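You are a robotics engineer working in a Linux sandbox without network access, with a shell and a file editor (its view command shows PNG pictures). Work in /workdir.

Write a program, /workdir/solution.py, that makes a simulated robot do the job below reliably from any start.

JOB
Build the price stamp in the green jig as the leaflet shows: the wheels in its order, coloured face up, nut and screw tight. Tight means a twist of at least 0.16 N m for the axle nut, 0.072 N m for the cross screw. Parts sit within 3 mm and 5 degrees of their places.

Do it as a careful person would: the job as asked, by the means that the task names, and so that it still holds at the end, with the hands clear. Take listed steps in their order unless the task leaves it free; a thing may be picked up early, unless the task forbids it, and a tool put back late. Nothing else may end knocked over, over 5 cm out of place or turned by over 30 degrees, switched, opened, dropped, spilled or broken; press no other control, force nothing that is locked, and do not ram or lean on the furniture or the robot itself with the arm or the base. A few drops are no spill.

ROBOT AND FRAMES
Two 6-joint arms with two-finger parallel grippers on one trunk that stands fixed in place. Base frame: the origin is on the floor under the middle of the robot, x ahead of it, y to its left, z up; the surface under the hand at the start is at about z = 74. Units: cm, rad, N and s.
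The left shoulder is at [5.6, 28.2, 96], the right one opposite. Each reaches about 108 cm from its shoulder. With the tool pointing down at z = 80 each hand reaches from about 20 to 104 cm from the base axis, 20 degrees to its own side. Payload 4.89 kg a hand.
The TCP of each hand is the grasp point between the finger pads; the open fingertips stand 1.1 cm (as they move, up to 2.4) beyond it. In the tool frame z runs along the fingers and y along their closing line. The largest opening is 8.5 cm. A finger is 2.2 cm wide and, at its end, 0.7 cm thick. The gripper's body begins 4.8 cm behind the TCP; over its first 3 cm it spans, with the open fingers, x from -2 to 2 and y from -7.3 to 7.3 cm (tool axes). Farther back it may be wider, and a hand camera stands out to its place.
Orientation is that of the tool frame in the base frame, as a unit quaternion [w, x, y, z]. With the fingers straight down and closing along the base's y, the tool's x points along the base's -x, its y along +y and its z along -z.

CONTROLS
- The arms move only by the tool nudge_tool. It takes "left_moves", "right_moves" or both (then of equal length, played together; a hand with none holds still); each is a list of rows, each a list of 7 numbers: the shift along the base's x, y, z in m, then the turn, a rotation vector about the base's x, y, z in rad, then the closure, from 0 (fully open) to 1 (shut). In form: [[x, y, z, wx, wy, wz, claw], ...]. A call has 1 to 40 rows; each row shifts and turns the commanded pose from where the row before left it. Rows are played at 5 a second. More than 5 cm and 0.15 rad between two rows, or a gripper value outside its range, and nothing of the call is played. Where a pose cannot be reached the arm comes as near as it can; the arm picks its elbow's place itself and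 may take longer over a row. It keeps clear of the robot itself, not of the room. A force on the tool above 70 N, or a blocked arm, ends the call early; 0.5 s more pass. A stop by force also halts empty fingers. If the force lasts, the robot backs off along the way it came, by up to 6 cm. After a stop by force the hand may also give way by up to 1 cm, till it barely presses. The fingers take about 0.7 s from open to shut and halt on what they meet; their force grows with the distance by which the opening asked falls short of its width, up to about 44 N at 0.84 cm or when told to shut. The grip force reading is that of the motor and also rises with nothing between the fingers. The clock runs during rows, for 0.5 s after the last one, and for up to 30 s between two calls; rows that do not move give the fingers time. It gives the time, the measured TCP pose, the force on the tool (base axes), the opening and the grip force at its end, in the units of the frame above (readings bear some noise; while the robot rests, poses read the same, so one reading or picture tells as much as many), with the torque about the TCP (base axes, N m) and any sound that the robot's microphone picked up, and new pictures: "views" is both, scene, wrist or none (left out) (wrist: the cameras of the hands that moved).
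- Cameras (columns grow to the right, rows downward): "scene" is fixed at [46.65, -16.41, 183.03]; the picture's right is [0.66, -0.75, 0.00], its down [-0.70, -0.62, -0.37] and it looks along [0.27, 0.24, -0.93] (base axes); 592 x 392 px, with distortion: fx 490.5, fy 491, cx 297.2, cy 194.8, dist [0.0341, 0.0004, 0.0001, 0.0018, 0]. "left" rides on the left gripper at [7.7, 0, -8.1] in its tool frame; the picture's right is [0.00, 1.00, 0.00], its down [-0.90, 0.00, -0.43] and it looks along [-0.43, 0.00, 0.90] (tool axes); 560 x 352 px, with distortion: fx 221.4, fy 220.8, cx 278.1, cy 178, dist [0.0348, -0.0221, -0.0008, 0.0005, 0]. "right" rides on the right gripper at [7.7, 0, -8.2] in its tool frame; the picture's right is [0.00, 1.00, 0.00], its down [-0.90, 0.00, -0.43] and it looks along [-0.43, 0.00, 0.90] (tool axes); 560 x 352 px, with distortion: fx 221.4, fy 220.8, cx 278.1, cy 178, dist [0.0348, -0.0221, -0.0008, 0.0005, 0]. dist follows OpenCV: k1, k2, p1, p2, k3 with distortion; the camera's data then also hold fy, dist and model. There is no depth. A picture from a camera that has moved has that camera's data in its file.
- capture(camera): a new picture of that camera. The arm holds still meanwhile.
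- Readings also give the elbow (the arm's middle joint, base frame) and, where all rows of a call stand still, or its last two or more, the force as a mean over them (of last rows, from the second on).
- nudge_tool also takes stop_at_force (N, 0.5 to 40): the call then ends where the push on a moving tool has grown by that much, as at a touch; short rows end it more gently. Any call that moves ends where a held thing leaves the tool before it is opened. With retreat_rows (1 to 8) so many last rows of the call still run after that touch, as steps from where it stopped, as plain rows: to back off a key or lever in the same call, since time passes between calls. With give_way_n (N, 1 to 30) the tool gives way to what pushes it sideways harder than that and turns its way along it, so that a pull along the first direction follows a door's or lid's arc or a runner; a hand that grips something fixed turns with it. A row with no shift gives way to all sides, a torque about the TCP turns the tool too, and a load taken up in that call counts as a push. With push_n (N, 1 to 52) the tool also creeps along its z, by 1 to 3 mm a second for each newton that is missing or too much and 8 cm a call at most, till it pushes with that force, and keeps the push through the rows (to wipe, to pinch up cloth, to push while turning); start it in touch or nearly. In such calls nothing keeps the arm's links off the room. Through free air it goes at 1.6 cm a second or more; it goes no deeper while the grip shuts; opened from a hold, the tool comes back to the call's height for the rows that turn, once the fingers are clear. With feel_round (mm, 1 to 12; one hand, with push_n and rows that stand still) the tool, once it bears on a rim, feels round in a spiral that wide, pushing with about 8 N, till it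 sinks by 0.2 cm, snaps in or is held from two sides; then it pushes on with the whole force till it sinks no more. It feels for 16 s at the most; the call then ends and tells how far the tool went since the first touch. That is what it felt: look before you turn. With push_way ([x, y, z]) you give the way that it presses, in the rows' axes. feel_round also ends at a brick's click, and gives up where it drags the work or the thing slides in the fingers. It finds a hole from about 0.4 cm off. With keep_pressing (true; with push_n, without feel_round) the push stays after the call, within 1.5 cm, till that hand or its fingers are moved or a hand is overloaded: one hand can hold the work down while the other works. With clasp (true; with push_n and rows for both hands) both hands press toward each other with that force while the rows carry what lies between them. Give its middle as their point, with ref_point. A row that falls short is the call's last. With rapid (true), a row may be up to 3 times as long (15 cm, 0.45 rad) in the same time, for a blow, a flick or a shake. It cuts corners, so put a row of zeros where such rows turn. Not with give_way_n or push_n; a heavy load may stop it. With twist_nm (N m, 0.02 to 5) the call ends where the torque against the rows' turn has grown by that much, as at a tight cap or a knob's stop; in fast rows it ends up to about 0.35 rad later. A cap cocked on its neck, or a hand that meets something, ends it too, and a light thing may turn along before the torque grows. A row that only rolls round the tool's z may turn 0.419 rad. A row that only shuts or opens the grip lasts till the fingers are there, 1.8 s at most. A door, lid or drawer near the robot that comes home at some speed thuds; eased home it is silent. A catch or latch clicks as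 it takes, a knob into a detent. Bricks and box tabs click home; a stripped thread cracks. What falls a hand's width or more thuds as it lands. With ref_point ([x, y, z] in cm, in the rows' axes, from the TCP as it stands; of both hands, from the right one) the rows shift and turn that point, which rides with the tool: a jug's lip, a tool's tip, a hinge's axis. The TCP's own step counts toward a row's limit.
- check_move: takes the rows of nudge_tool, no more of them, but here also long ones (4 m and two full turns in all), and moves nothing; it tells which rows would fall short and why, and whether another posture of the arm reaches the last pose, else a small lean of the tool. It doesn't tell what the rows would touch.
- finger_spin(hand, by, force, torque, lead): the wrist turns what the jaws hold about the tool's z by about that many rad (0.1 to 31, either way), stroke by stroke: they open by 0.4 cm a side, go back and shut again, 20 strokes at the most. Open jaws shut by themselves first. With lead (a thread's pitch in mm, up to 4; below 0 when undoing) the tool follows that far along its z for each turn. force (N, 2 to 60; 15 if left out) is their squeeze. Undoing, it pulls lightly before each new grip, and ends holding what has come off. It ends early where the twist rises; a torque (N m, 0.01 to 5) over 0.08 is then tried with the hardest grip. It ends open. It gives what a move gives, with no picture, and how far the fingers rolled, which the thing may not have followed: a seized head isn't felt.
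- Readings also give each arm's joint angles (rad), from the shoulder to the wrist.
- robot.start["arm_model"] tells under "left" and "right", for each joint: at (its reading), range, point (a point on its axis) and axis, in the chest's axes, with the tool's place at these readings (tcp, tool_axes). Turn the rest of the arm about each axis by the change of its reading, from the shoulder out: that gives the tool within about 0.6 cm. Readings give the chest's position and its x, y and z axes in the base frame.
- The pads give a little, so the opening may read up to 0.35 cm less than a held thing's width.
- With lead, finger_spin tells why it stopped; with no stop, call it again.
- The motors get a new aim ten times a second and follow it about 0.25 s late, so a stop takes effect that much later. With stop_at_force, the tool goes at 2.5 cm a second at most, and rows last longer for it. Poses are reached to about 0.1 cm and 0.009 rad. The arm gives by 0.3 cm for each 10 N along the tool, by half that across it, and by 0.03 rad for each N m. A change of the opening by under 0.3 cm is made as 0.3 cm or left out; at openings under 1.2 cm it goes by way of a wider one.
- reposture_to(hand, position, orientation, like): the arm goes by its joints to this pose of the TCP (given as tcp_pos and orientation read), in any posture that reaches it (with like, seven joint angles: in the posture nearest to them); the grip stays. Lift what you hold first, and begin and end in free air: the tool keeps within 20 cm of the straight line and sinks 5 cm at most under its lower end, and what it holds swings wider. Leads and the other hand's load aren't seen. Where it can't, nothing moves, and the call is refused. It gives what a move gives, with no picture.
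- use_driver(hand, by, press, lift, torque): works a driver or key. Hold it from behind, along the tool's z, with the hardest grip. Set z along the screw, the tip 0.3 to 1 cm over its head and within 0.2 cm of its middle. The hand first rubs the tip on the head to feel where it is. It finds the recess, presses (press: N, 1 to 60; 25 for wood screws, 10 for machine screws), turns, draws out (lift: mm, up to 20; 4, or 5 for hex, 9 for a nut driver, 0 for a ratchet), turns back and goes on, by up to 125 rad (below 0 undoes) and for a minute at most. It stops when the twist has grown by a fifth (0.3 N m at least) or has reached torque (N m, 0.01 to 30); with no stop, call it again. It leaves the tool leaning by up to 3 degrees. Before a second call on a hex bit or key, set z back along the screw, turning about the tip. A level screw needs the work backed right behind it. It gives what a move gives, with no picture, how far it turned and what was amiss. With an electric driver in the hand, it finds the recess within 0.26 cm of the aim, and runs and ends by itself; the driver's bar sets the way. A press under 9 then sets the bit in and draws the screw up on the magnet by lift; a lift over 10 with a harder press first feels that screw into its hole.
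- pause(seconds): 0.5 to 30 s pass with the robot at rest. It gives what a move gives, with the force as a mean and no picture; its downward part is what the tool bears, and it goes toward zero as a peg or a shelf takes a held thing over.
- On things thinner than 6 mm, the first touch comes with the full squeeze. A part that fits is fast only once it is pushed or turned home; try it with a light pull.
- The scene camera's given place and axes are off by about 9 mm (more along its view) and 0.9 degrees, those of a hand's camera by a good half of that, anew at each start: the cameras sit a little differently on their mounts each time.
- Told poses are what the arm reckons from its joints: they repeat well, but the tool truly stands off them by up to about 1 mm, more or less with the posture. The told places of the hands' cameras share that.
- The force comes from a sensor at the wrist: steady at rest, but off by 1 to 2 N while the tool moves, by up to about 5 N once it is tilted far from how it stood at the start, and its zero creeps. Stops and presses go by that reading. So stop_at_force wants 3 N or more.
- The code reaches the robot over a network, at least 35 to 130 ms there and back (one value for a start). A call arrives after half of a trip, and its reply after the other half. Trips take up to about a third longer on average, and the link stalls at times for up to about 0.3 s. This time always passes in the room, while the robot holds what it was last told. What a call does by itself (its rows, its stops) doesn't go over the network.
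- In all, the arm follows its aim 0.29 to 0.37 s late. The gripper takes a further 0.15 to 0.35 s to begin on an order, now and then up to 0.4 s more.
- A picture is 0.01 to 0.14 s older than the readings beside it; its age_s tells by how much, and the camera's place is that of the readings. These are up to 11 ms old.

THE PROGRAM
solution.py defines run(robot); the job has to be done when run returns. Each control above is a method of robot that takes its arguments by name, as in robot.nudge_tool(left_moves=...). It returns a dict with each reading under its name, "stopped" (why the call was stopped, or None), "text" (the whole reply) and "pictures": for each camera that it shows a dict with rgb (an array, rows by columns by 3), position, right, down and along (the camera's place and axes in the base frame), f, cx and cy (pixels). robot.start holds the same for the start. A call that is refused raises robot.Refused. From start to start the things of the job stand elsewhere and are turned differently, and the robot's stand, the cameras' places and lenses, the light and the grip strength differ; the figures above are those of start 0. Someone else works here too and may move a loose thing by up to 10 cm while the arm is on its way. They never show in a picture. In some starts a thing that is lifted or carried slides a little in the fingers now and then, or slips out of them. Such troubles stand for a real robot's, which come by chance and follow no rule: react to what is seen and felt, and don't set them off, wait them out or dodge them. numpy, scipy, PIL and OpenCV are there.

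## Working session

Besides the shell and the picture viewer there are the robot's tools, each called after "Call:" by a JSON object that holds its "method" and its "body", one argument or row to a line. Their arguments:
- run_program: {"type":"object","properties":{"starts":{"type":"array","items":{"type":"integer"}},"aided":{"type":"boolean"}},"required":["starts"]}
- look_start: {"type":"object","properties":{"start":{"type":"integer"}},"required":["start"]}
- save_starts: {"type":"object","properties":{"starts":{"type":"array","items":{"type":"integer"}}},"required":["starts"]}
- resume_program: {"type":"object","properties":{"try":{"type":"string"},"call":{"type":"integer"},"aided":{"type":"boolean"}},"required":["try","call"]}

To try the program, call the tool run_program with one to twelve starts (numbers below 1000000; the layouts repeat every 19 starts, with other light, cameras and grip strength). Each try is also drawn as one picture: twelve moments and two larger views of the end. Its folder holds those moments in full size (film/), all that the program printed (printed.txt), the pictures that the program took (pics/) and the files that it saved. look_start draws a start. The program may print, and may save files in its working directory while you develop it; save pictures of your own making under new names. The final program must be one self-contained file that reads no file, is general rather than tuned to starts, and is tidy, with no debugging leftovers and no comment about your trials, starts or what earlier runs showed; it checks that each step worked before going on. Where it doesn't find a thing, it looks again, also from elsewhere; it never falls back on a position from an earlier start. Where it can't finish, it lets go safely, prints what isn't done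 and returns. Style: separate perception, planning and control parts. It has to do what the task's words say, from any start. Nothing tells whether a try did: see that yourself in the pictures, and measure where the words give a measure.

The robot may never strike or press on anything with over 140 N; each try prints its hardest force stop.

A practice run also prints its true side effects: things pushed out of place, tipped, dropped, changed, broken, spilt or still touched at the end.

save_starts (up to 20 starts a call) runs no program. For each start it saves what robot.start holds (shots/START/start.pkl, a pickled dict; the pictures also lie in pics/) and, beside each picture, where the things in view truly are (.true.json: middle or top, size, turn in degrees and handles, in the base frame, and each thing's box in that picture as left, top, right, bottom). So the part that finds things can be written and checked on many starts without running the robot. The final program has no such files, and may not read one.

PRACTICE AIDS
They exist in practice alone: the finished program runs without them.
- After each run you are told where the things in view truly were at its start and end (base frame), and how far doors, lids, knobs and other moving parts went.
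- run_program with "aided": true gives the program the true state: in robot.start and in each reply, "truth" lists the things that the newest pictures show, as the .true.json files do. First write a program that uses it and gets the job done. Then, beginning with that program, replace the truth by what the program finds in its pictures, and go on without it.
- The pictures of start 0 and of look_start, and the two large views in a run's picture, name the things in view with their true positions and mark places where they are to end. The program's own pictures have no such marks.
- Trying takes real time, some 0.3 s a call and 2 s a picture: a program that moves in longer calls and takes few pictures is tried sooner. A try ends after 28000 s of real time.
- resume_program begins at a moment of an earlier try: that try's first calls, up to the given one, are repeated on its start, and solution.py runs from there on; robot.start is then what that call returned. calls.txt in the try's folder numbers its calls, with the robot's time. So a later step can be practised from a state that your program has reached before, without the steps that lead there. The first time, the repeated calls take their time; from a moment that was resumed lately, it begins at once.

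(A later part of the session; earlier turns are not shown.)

View /workdir/tmp/a.png

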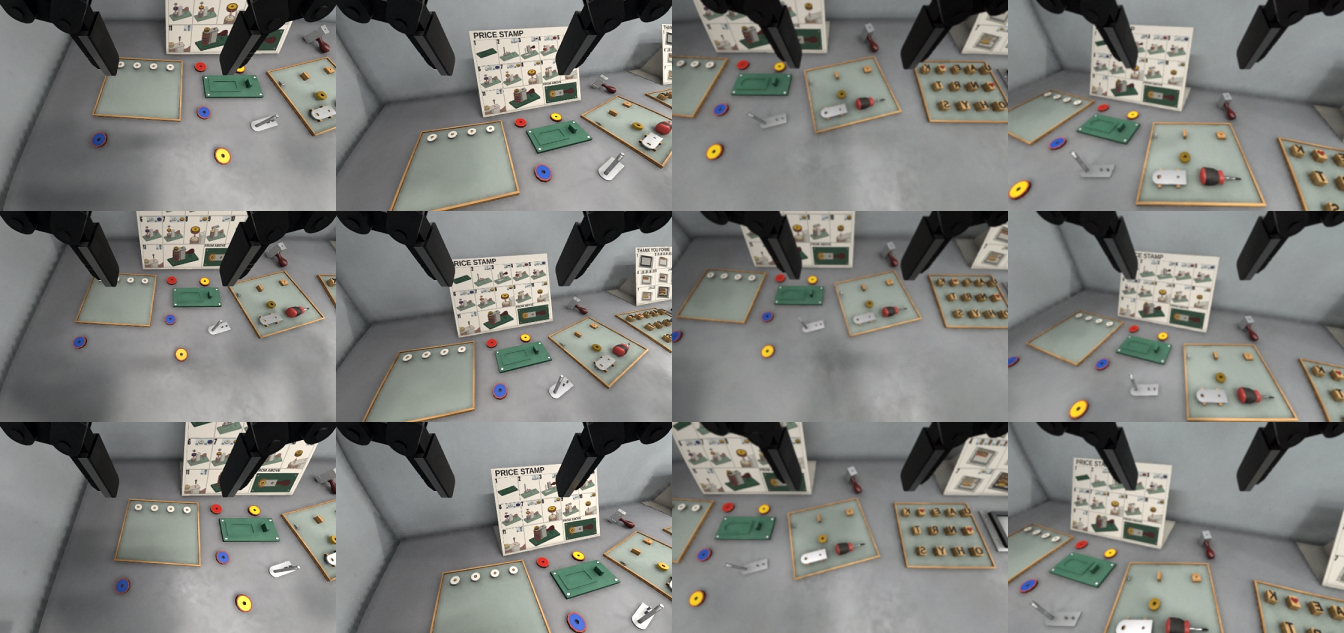

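```bash
cd /workdir; cat tmp/t98.py; wc -l dev/p*.py; grep -n "def find_leaflet" -A60 dev/p5_finding.py
```

```text
exec(open('/workdir/dev/util.py').read())
fs=sorted(glob.glob('/workdir/runs/049_start13/w*.pkl')); vs=[ld(f) for f in fs]
grid([cv2.resize((v.rgb*140/v.brightness)[::-1,::-1],None,fx=.6,fy=.6,interpolation=cv2.INTER_AREA) for v in vs],4,'/workdir/tmp/a.png')
for n in (4,8,12):
    j=find_jig(vs[:n]); print(n,None if j is None else show(j))
    if j is not None: l=find_leaflet(vs[:n][1::2],j); print(None if l is None else show(l))
    91 dev/p0_geometry.py
    84 dev/p1_camera.py
   129 dev/p2_solids.py
    88 dev/p3_models.py
   211 dev/p4_fitting.py
   182 dev/p5_finding.py
   507 dev/p5z_parts.py
    77 dev/p6_kinematics.py
   411 dev/p7_planning.py
   148 dev/p8_arm.py
   527 dev/p9_control.py
  2455 total
134:def find_leaflet(views, jig):
135-    """The leaflet that stands behind the jig, or None."""
136-    frames = [stepped(jig, [5, 15, 0, 0, 0, turn]) for turn in np.radians(np.arange(-15, 16, 3))]
137-    shifts = np.array([(x, y, 0) for x in np.arange(-20, 20, 0.7) for y in np.arange(-7, 7, 0.7)]) @ jig[:3, :3].T
138-    guesses = best_guesses(views, LEAFLET_SHAPE, frames, shifts, 3, blur=2.0)
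139-    best = strongest_fit(fit(views, LEAFLET_SHAPE, guess, (2, 2, 0.3, 0.01, 0, 0.1), reaches=(5, 4, 3, 2, 2, 2))
140-                         for guess in guesses)
141-    return level_pose((*best.frame[:2, 3], TABLE), yaw_of(best.frame)) if best.support > 0.6 else None
142-
143-
144-def refit_leaflet(views, leaflet):
145-    guess = best_guesses(views, LEAFLET_SHAPE, [leaflet], shift_grid(2.5, 0.25), blur=1.5)[0]
146-    return fit(views, LEAFLET_SHAPE, guess, (1, 1, 0.03, 0.002, 0, 0.1), reaches=(6, 4, 3, 2, 2, 2)).frame
147-
148-
149-def read_wheel_order(views, leaflet):
150-    """The colours of the wheels that the leaflet's steps call for, or None."""
151-    order = []
152-    for x, y in WHEEL_ICONS:
153-        icon, paper = (apply(leaflet @ SHEET, shift_grid(reach, reach / 4) + (x, y, 0)) for reach in (0.45, 2.0))
154-        colours = [sample(view.rgb, view.project(icon)).mean(0) / np.median(sample(view.rgb, view.project(paper)), 0)
155-                   for view in views if in_sight(view, paper).all()]
156-        if not colours:
157-            return None
158-        hue, saturation, _ = to_hsv(np.mean(colours, 0))
159-        tint = min(WHEEL_TINTS, key=lambda name: hue_miss(hue, name))
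160-        if saturation < 0.15 or hue_miss(hue, tint) > 20:
161-            return None
162-        order.append(tint)
163-    return order
164-
165-
166-def find_wall(views, jig, outward, distances, blockers):
167-    """The wall in a direction from the jig, as (normal, offset), by the shade at its foot; or None."""
168-    normal = jig[:3, :3] @ outward
169-    points = (jig[:3, 3] + np.multiply.outer(distances, normal)[:, None]
170-              + np.multiply.outer(np.arange(-55, 55, 0.5), np.cross(EZ, normal)))
171-    total, count = np.zeros((2, len(distances)))
172-    for view in views:
173-        pixels = view.project(points)
174-        shade = ndimage.uniform_filter(np.log(sample(view.rgb, pixels).mean(2) + 5), (3, 9))
175-        ridge = (np.roll(shade, 8, 0) + np.roll(shade, -8, 0)) / 2 - shade
176-        valid = ndimage.minimum_filter(sample(clear_pixels(view, blockers), pixels), (19, 9), mode="constant") > 0.99
177-        total += np.sum(np.clip(ridge, -0.1, 0.1) * valid, 1)
178-        count += np.sum(valid, 1)
179-    strength = total / (count + 50)
180-    return (normal, jig[:3, 3] @ normal + distances[strength.argmax()]) if strength.max() > 0.03 else None
181-
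182-
```

```bash
cd /workdir; cat dev/p9_control.py
```

```text
# ======================================================================================
# Control: looking round
# ======================================================================================

# Where each hand surveys from: offsets from the jig's middle, heading and tilt (degrees)
SURVEY = {
    "left": [(-25, 0, 0, 0), (-2, 3, 0, 0), (-2, 28, 0, 0), (8, 35, 15, 20), (-25, 28, 0, 0), (-20, 30, 75, 20)],
    "right": [(-25, -5, 0, 0), (-2, -8, 0, 0), (-2, -28, 0, 0), (8, -38, 0, 20), (-2, -46, 0, 0), (-25, -35, 0, 0)]}
# How the jig is viewed for calibration: heading, tilt, distance, and aim to the side
CALIBRATION = [(0, 0, 32, 0), (0, 0, 23, -10), (0, 0, 23, 10), (0, 25, 26, 0),
               (60, 0, 23, 0), (100, 0, 30, 0), (-60, 0, 23, 0), (-100, 0, 30, 0)]


class Scout:
    """Takes the cameras round and finds things with them."""

    def __init__(self, pilot):
        self.pilot, self.room, self.arms = pilot, pilot.room, pilot.arms
        self.survey_views, self.taken = [], []
        self.falls = {}  # for each kind, the pose in which such a part was lost last

    def get_bearings(self):
        """Finds the jig, the leaflet and the walls, and calibrates both cameras on the jig."""
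        views, jig, leaflet = [], None, None
        for x, y, z in ((48, 24, 104), (44, 14, 110), (54, 30, 108)):
            for arm in self.arms:
                for tool in (pose((x, y * arm.side, z), DOWN),
                             pose((x + 4, y * arm.side, z), tool_axes(rad(-15 * arm.side), rad(28)))):
                    views.append(self.pilot.view_from(arm, tool))
            jig = find_jig(views) if jig is None else jig
            leaflet = None if jig is None else find_leaflet(views[1::2], jig)
            if leaflet is not None:
                break
        else:
            raise Setback("the jig and its leaflet were not found")
        self.room.jig, self.room.easels = Body(JIG_SHAPE, jig), [Body(EASEL_SHAPE, leaflet)]
        for arm in reversed(self.arms):
            views += self.calibrate(arm)
        self.room.easels = [Body(EASEL_SHAPE, refit_leaflet(views, leaflet))]
        walls = (find_wall(views, self.room.jig.frame, outward, np.arange(near, far, 0.3), self.room.easels)
                 for outward, near, far in ((-EX, 35, 85), (EY, 20, 60)))
        self.room.walls = [(normal, offset - 1) for normal, offset in filter(None, walls)]

    def calibrate(self, arm):
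        views = []
        for further in (0, 4):
            middle = apply(self.room.jig.frame, (5, 0, 1))
            tools = (viewpoint(self.room, arm, middle + EY * aside, rad(heading), far + further, rad(tilt), CRUISE + 1)
                     for heading, tilt, far, aside in CALIBRATION)
            views += [self.pilot.view_from(arm, tool) for tool in tools if tool is not None]
            jig = calibrate(views, self.room.jig.frame) if len(views) > 3 else None
            if jig and jig.support > 0.5:
                self.room.jig = jig
                return views
        raise Setback(f"the {arm.hand} camera could not be calibrated on the jig")

    def read_leaflet(self):
        leaflet, arm, views = self.room.easels[0].frame, self.arms[0], []
        for x, heading, distance in ((3, 0, 32), (12, -15, 28), (-6, 10, 30), (3, 0, 40)):
            target = apply(leaflet @ SHEET, (x, 25, 1))
            tool = viewpoint(self.room, arm, target, rad(heading), distance, rad(48), CRUISE)
            if tool is not None:
                views.append(self.pilot.view_from(arm, tool))
                order = read_wheel_order(views, refit_leaflet(views, leaflet))
                if order:
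                    return order
        raise Setback("the order of the wheels could not be read from the leaflet")

    def survey(self, height=98.0, shift=(0.0, 0.0)):
        middle = apply(self.room.jig.frame, (5, 0, 0))[:2] + shift
        self.survey_views, self.taken = [], []
        for arm in sorted(self.arms, key=lambda arm: arm not in self.pilot.busy):
            for x, y, heading, tilt in SURVEY[arm.hand]:
                tools = (pose((*(middle + (x - back, y - arm.side * back)), height), tool_axes(rad(heading), rad(tilt)))
                         for back in (0, 4, 8, 12))
                tool = next((tool for tool in tools if self.room.admits(Rig(arm, FULL_OPENING), tool)), None)
                if tool is not None:
                    self.survey_views.append(self.pilot.view_from(arm, tool))

    def close_views(self, target, distance, blockers, heading=None, tilt=0.0):
        for arm in self.pilot.nearest_first(target):
            first = arm.linkage.bearing(pose(target, DOWN)) - rad(35) if heading is None else heading
            tools = close_viewpoints(self.room, arm, target, distance, first, blockers, tilt)
            if tools:
                return [self.pilot.view_from(arm, tool) for tool in tools]
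        return []

    def ways_to_lie(self, kind):
        return [kind, kind.upset] if kind.upset and kind in self.falls else [kind]

    def inspect(self, kind, lead, follow=True):
        """Looks closely at a lead, and round it if the part has been moved; gives (part, views) or None."""
        blockers, fallen = self.room.blockers(self.room.strays.get(kind)), kind in self.falls
        views = self.close_views(lead.middle, kind.distance, all_but_jig(blockers))
        if not views:
            return None
        part = best_fit(self.ways_to_lie(kind), views, lead.frame, blockers, fallen)
        if lean_of(part.frame) > UPSET_LEAN and part.support > 0.45:
            x, y, _ = part.frame[:3, 2] * math.copysign(1, part.frame[0, 2])
            views += self.close_views(part.middle, kind.distance, all_but_jig(blockers), math.atan2(y, x), rad(25))
            part = best_fit(self.ways_to_lie(kind), views, part.frame, blockers, fallen)
        if part.support > (Upset if lean_of(part.frame) > UPSET_LEAN else kind).least_support:
            return part, views
        nearby = candidates(kind, views[-1:], blockers, self.room.holds, 4) if follow else []
        if nearby and nearby[0].support > kind.least_support - 0.1:
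            return self.inspect(kind, nearby[0], False)
        return None

    def searches(self, kind):
        """Sets of views to search, with what stood in them and is gone: round a fall, then ever new surveys."""
        if kind in self.falls:
            yield self.close_views(kind.seed(self.falls[kind])[:3, 3] + EZ, 28, []), []
        if kind is not CROSS_SCREW:
            yield self.survey_views, self.taken
        for height, shift in ((93, (0, 0)), (99, (-7, 6)), (91, (5, -6))):
            self.survey(height, shift)
            yield self.survey_views, []

    def leads(self, kind):
        """Ever more places where such a part may lie."""
        for views, gone in self.searches(kind):
            blockers = self.room.blockers(self.room.strays.get(kind)) + gone
            for way in [kind] if gone else self.ways_to_lie(kind):
                likeliest = candidates(way, views, blockers, self.room.holds, fall=self.falls.get(kind))[:4]
                yield from (body for body in likeliest if body.support > 0.33)

    def find(self, kind, lead=None):
        """A loose part of that kind, and the close views that show it."""
        for body in itertools.chain([lead] if lead else [], self.leads(kind)):
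            found = self.inspect(kind, body)
            if found:
                if kind in self.room.strays:
                    self.room.strays[kind] = found[0]
                return found
        raise Setback(f"no {kind.name} was found")

    def check(self, part, rise=0.0, heading=55):
        """Where a part of the stamp truly sits; it is sought up to that far above its pose."""
        views = self.close_views(part.middle, 21, [], yaw_of(self.room.jig.frame) + rad(heading))
        return refit_placed(views, part, rise, self.room.blockers(part)), views


# ======================================================================================
# Control: building the stamp
# ======================================================================================

ATTEMPTS = 14
# Where a part that has caught is tried next: rings of six spots
PECKS = [rot(EZ * rad(start + turn)) @ EX * radius
         for radius, start in ((1, 0), (1.73, 30), (2, 0)) for turn in (0, 180, 60, 240, 120, 300)]


class Builder:
    def __init__(self, robot):
        self.left, self.right = self.arms = [Arm(robot, hand) for hand in ("left", "right")]
        self.room = Room()
        self.pilot = Pilot(self.arms, self.room)
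        self.scout = Scout(self.pilot)
        self.plate = None
        self.steps = None
        self.unchecked = None  # (arm, part, whether it was felt to go home) for a part that was set in last
        self.missed = None  # the last part that did not show from just above it
        self.first_places = {}
        self.screw_tight = False

    def prepare(self):
        self.scout.get_bearings()
        self.steps = assembly_steps(self.scout.read_leaflet())
        self.plate = self.room.jig.frame @ pose((0, 0, JIG_TOP + 0.02))
        self.scout.survey()
        self.clear_the_jig(self.steps[1])

    def assemble(self):
        while self.steps:
            self.persist(self.steps[0], self.use_screwdriver if self.steps[0].kind is SCREWDRIVER else self.mount)
            self.steps.pop(0)
        self.square_handle()

    def left_to_do(self):
        if self.steps is None:
            return "the whole stamp"
        return ", ".join([*(step.kind.name for step in self.steps), "squaring the handle"])

    def clear_the_jig(self, block_step):
        """Notes where the two tall parts stand, and takes the block away if it lies on the jig."""
        for kind in (AXLE_PLATE, HANDLE_BLOCK):
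            self.room.strays[kind], _ = self.scout.find(kind)
        footprint = apply(inverse(self.plate), self.room.strays[HANDLE_BLOCK].points) * (1, 1, 0.05)
        if AXLE_SHAPE.depth(footprint).max() > -1.5:
            self.persist(block_step, None)

    def persist(self, step, mount):
        """Gets a part and mounts it, or lays it aside; after a setback it is sought anew."""
        lead, touched = self.room.strays.get(step.kind), []
        for _ in range(ATTEMPTS):
            if not self.unchecked:
                part, views = self.scout.find(step.kind, lead)
                if felt_tray_under(part, touched):
                    part, touched = step.kind.refit(views, shifted(part.frame, EZ * TRAY_FLOOR), []), []
                clutter = clutter_points(views, self.scout.survey_views, part.middle, [*self.room.easels, part])
                lead = part
            try:
                if self.unchecked:
                    part, clutter = self.misfit(step), np.zeros((0, 3))
                    if not part:
                        return
                arms = self.pilot.nearest_first(part.middle)
                grasp = plan_grasp(self.room, arms, step, self.plate, part, clutter, touched)
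                if not self.pick(step.kind, part, grasp):
                    touched.append(self.back_off(grasp))
                elif mount and grasp.direct:
                    mount(step, grasp.arm)
                    if not self.unchecked:
                        return
                else:
                    lead = self.lay_down(step.kind, grasp.arm)
                    if not mount:
                        return
            except Setback as setback:
                print(f"{step.kind.name}: {setback}; trying again")
                lead, touched = self.recover(step, lead), touched[-2:]
        raise Setback(f"the {step.kind.name} could not be fitted")

    def recover(self, step, lead):
        """Empties the hands; tells where the part lies, unless it has fallen."""
        if self.left.load and self.left.load.shape is DRIVER_SHAPE:
            with contextlib.suppress(Setback):
                self.hand_back(step)
        for arm in self.arms:
            if arm.load:
                with contextlib.suppress(Setback):
                    lead = self.lay_down(step.kind, arm)
            if arm.load:
                raise Impasse(f"the {step.kind.name} could not be laid down")
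            if arm.lost_at is not None:
                arm.release()
                lead, self.scout.falls[step.kind], arm.lost_at = None, arm.lost_at, None
        return lead

    def pick(self, kind, part, grasp):
        """Takes the part up; False if the fingers met something on their way down."""
        arm, pinch, level = grasp.arm, grasp.pinch, grasp.tool[2, 3]
        above = shifted(grasp.tool, EZ * (part.points[:, 2].max() - apply(part.frame, pinch.point)[2] + 2.2))
        self.pilot.travel(arm, Rig(arm, pinch.opening).raised(above))
        arm.grip(pinch.opening)
        if arm.feel(above, stride=0.5, stop_at_force=8):
            return False
        arm.settle(above)
        found_twice = self.missed and norm(self.missed.middle - part.middle) < 0.3
        if not kind.still_at(arm.look(), part, self.room.blockers(part)) and not found_twice:
            self.missed = part
            raise Setback("it is no longer where it was seen")
        self.first_places.setdefault(kind, part.frame)
        touched = arm.lower(level - pinch.sink, [level])
        if touched and arm.tool[2, 3] > level + 0.25:
            return False
        arm.take(pinch, part.shape, part.frame)
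        self.scout.taken.append(part)
        self.room.strays.pop(kind, None)
        arm.lift(2.0, 0.5)
        return True

    @staticmethod
    def back_off(grasp):
        """Lifts the hand off what it met; gives points there for the next plan to avoid."""
        arm, half = grasp.arm, grasp.arm.opening / 2
        tips = apply(arm.tool, [(0, side * (half + 0.35), fingertip(arm.opening)) for side in (-1, 1)])
        arm.lift(2.0)
        return tips

    def set_down(self, arm, goal):
        self.pilot.travel(arm, shifted(goal, EZ * 5))
        arm.lower(goal[2, 3] - 1.2, [goal[2, 3]])

    def lay_down(self, kind, arm):
        """Lays the load on a free spot in front of the jig, within reach of both hands."""
        middle = apply(self.room.jig.frame, (3, -20, 0))
        clutter = clutter_points([], self.scout.survey_views, middle, self.room.easels + self.scout.taken, 24, 0.6)
        for _ in range(3):
            goal = plan_laying(self.room, arm.rig, kind, clutter)
            self.set_down(arm, goal)
            if arm.tool[2, 3] < goal[2, 3] + 0.8:
                break
            clutter = np.vstack([clutter, apply(goal, arm.load.points)])
            arm.lift(2.0)
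        else:
            arm.lower(goal[2, 3] - 1.2, [goal[2, 3]])
        part = Body(kind.shape, arm.tool @ arm.load.frame)
        arm.release()
        self.unchecked = None
        arm.lift(2.0)
        if kind in (AXLE_PLATE, HANDLE_BLOCK):
            self.room.strays[kind] = part
        return part

    def hand_over(self, step):
        """The right hand offers what it holds across, and the left takes it end on."""
        upright = step.kind.upright
        self.pilot.travel(self.right, plan_offering(self.room))
        self.right.load = refit_held(self.right.look(), self.right.load)
        part = Body(upright.shape, self.right.tool @ self.right.load.frame @ upright.frame)
        self.take_over(self.left, self.right, plan_taking(part.frame, step.end_on), step.end_on, part)

    def hand_back(self, step):
        """The reverse of the hand-over."""
        pinch, upright = step.pinches[0], step.kind.upright
        offered = plan_offering(self.room) @ inverse(pinch.tool(math.pi, 0)) @ upright.frame
        self.pilot.travel(self.left, plan_taking(offered, step.end_on))
        self.left.load = refit_held(self.left.look(), self.left.load)
        part = Body(step.kind.shape, self.left.tool @ self.left.load.frame @ inverse(upright.frame))
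        self.take_over(self.right, self.left, part.frame @ pinch.tool(math.pi, 0), pinch, part)

    def take_over(self, taker, giver, goal, pinch, part):
        def short_of(tool, distance):
            return tool @ pose((0, 0, -distance))

        taker.grip(pinch.opening)
        self.pilot.busy.add(taker)
        try:
            taker.move(short_of(goal, 14), short_of(goal, 6))
            taker.move(short_of(goal, 0.9), stride=0.5, stop_at_force=6)
            taker.settle(short_of(goal, 0.9))
            taker.feel(goal, stride=0.1, stop_at_force=4)
            taker.take(pinch, part.shape, part.frame)
            giver.release()
            giver.feel(short_of(giver.tool, 4), stride=0.5)
            giver.move(short_of(giver.tool, 8))
        finally:
            taker.move(short_of(goal, 10), stride=2.0)

    def aim(self, step, arm):
        """From one picture of the load and the stamp: the tool's pose with the load in its seat."""
        view, taken = arm.look(), arm.load
        arm.load = refit_held(view, taken)
        slide = offset_between(taken.frame, arm.load.frame)
        if arm.load.support < 0.3 or norm(slide[:3]) > 0.35 or norm(slide[3:5]) > rad(4):
            raise Setback("it has shifted in the fingers")

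        def refit(body):
            blockers = [*self.room.blockers(body), Body(arm.load.shape, view.tool @ arm.load.frame)]
            return fit([view], body.shape, body.frame, (0.3, 0.3, 0.01, 0, 0, 0.01), blockers=blockers)

        stamp = {body.shape: body for body in self.room.stamp}
        if step.kind is AXLE_PLATE:
            plate = refit(self.room.jig).frame @ pose((0, 0, JIG_TOP + 0.02))
        elif step.end_on:
            plate = refit(stamp[COVER_SHAPE]).frame @ pose((0, 0, -COVER_SEAT))
        else:
            plate = refit(stamp[AXLE_SHAPE]).frame
        if step.kind is COVER_PLATE:
            plate = level_pose(plate[:3, 3], yaw_of(self.room.jig.frame))
        return step.goal(plate, arm.load.frame)

    def mount(self, step, arm):
        """Brings the load into its seat and lets go; a threaded part is then run down."""
        if step.end_on:
            self.hand_over(step)
            arm = self.left
        part, felt_home = self.insert(step, arm)
        arm.release()
        if step.thread:
            self.screw_down(arm, part, step.thread)
        else:
            self.unchecked = arm, part, felt_home
            arm.feel(arm.rig.raised(arm.tool, self.plate[2, 3] + AXLE + 1), stride=0.7)

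    def misfit(self, step):
        """Looks at the part that was set in. If it sits right it counts as fitted; else it is given as it sits."""
        arm, part, felt_home = self.unchecked
        with self.room.including(part):
            looks = (self.scout.check(part, step.ledges[0], turn)[0] for turn in (55, 90))
            seen = next((body for body in looks if body.support > (0.4 if felt_home else 0.66)), None)
        if seen and not step.accepts(offset_between(part.frame, seen.frame)):
            self.unchecked = arm, part, False
            return seen
        self.unchecked = None
        if seen:
            part.frame = level_pose((*seen.frame[:2, 3], part.frame[2, 3]), yaw_of(seen.frame))
        elif not felt_home:
            arm.lost_at = part.frame
            raise Setback("it is not in its seat")
        self.room.stamp.append(part)
        if step.kind is AXLE_PLATE:
            self.plate = part.frame
        return None

    def insert(self, step, arm):
        """Takes the load as far in as it goes. Gives the part as it is to sit, and whether it was felt to."""
        for _ in range(2):
            self.pilot.travel(arm, step.hover(self.plate, step.goal(self.plate, arm.load.frame)))
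            goal, load = self.aim(step, arm), arm.load
            try:
                height = self.nest(arm, goal) if step.kind is AXLE_PLATE else self.feel_in(step, arm, goal)
            except Slip:
                arm.lost_at, height = None, math.inf
            held, seat = arm.tool @ load.frame, apply(self.plate, step.seat)
            if not arm.load or height < step.let_go_under:
                place = (*held[:2, 3], seat[2]) if step.thread else seat
                return Body(load.shape, level_pose(place, yaw_of(held))), height < 0.2
            arm.lift(2.0)
        raise Setback("it would not go in")

    @staticmethod
    def nest(arm, goal):
        """Sets the axle plate in its pocket. Gives the height at which it ends."""
        start, *way = plan_nesting(goal, arm.load.frame)
        arm.settle(start)
        arm.feel(*way, stride=0.1, turn=0.02, stop_at_force=20)
        return ((arm.tool - goal) @ arm.load.frame)[2, 3]

    def feel_in(self, step, arm, goal):
        """Lowers the load; where it catches it is tried round about. Gives the height at which it ends."""
        overhang = max(0.0, fingertip(arm.opening) - arm.load.points[:, 2].max())
        level, wary = math.inf, [goal[2, 3] + ledge for ledge in (*step.ledges, overhang)]
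        bottom = max(goal[2, 3] - 0.3, self.plate[2, 3] + AXLE - PALM + 0.25)
        spot = shifted(goal, EZ * (step.ledges[0] + 0.5))
        while True:
            arm.settle(spot)
            touched = arm.lower(bottom, wary)
            height = (arm.tool - goal)[2, 3]
            if height < overhang + 0.2 or not touched:
                return height - overhang
            if height < level - 0.2:
                entered = height < step.ledges[0] - 0.2
                level, middle = height, pose(arm.tool[:3, 3], goal[:3, :3])
                pecks = iter(PECKS[:6] if entered and step.on_axle else PECKS)
                pitch = 0.07 if entered else 0.12
            offset = next(pecks, None)
            if offset is None:
                return height
            arm.play([[0, 0, 0.25, 0, 0, 0]])
            spot = shifted(middle, offset * pitch + EZ * 0.25)

    def screw_down(self, arm, part, thread):
        """Turns the part that was just set on its thread by hand: the nut till it is tight, the screw half way."""
        is_nut, started, tight = part.shape is NUT_SHAPE, False, False
        arm.settle(level_pose(part.frame[:3, 3], split_axes(arm.tool[:3, :3])[0]) @ thread.pinch.tool(0, 0))
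        for angle in thread.spells:
            tight = arm.spin(angle, thread.lead, thread.twist) and is_nut
            found = arm.opening > thread.pinch.width - 0.3
            started |= found
            if tight or not found:
                break
        arm.release()
        arm.lift(3.0)
        if not started:
            arm.lost_at = part.frame
            raise Setback("it is not on its thread")
        part.frame = shifted(part.frame, -EZ * thread.travel)
        self.room.stamp.append(part)
        if is_nut:
            seen, _ = self.scout.check(part, thread.travel)
            if not tight or seen.support > 0.4 and seen.frame[2, 3] > part.frame[2, 3] + 0.3:
                raise Impasse("the nut does not go home and tight")

    def tighten(self, step, arm):
        """Drives the screw till it has come up to its twist, and then withstands that a second time."""
        turn = math.inf
        for _ in range(9):
            self.pilot.travel(arm, step.hover(self.plate, step.goal(self.plate, arm.load.frame)))
            arm.settle(self.aim(step, arm))
            before, turn = turn, arm.drive(SCREW_TWIST)
            self.screw_tight = before < math.inf and turn < 1.0
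            arm.lift(2.0)
            if self.screw_tight:
                return
        raise Setback("the screw did not come tight")

    def use_screwdriver(self, step, arm):
        """Tightens the screw, and puts the screwdriver back where it lay."""
        if not self.screw_tight:
            self.hand_over(step)
            self.tighten(step, self.left)
            self.hand_back(step)
        self.set_down(arm, self.first_places[step.kind] @ inverse(refit_held(arm.look(), arm.load).frame))
        arm.release()
        arm.lift(3.0)

    def square_handle(self):
        """Tightening drags the block round on its pins; a pinch at the knob evens it out with the cover."""
        stamp = {body.shape: body for body in self.room.stamp}
        for tries_left in reversed(range(4)):
            block, views = self.scout.check(stamp[BLOCK_SHAPE])
            cover = refit_placed(views, stamp[COVER_SHAPE], 0.0, self.room.blockers(stamp[COVER_SHAPE]))
            if min(block.support, cover.support) < 0.45:
                raise Setback("the stamp is not seen to stand in its place")
            skews = np.array([wrap(yaw_of(body.frame) - yaw_of(self.room.jig.frame)) for body in (block, cover)])
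            skew = np.average(skews, weights=(4, 3))
            if abs(skew) < rad(0.9) or not tries_left:
                break
            turn = -skew - math.copysign(rad(1.0), skew)
            place = (*block.frame[:2, 3], stamp[BLOCK_SHAPE].frame[2, 3])
            self.pinch_knob(level_pose(place, yaw_of(block.frame) + turn))
        if abs(skews).max() > rad(4.5):
            raise Setback("the handle block stays askew")

    def pinch_knob(self, block):
        """Shuts the fingers where the knob of a block at that pose would be."""
        arm, goal = self.left, block @ BY_KNOB.tool(math.pi, 0)
        self.pilot.travel(arm, Rig(arm, BY_KNOB.opening).raised(goal))
        arm.grip(BY_KNOB.opening)
        self.pilot.travel(arm, shifted(goal, EZ * 3))
        arm.settle(shifted(goal, EZ * 3))
        if not arm.lower(goal[2, 3], [goal[2, 3]]):
            arm.grip(0)
            arm.release()
        arm.lift(3.0)

    def stand_back(self):
        """Sets down whatever is still held, and takes both hands out of the way."""
        for arm in self.arms:
            with contextlib.suppress(Setback, arm.robot.Refused):
                if arm.load:
                    arm.lower(arm.tool[2, 3] + TABLE - apply(arm.tool, arm.load.points)[:, 2].min() - 0.5, [])
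                    arm.release()
                self.pilot.park(arm)


def run(robot):
    builder = Builder(robot)
    try:
        builder.prepare()
        builder.assemble()
        print("The stamp is built.")
    except Exception as trouble:
        print(f"Stopped: {trouble}. Not done: {builder.left_to_do()}.")
    builder.stand_back()
```

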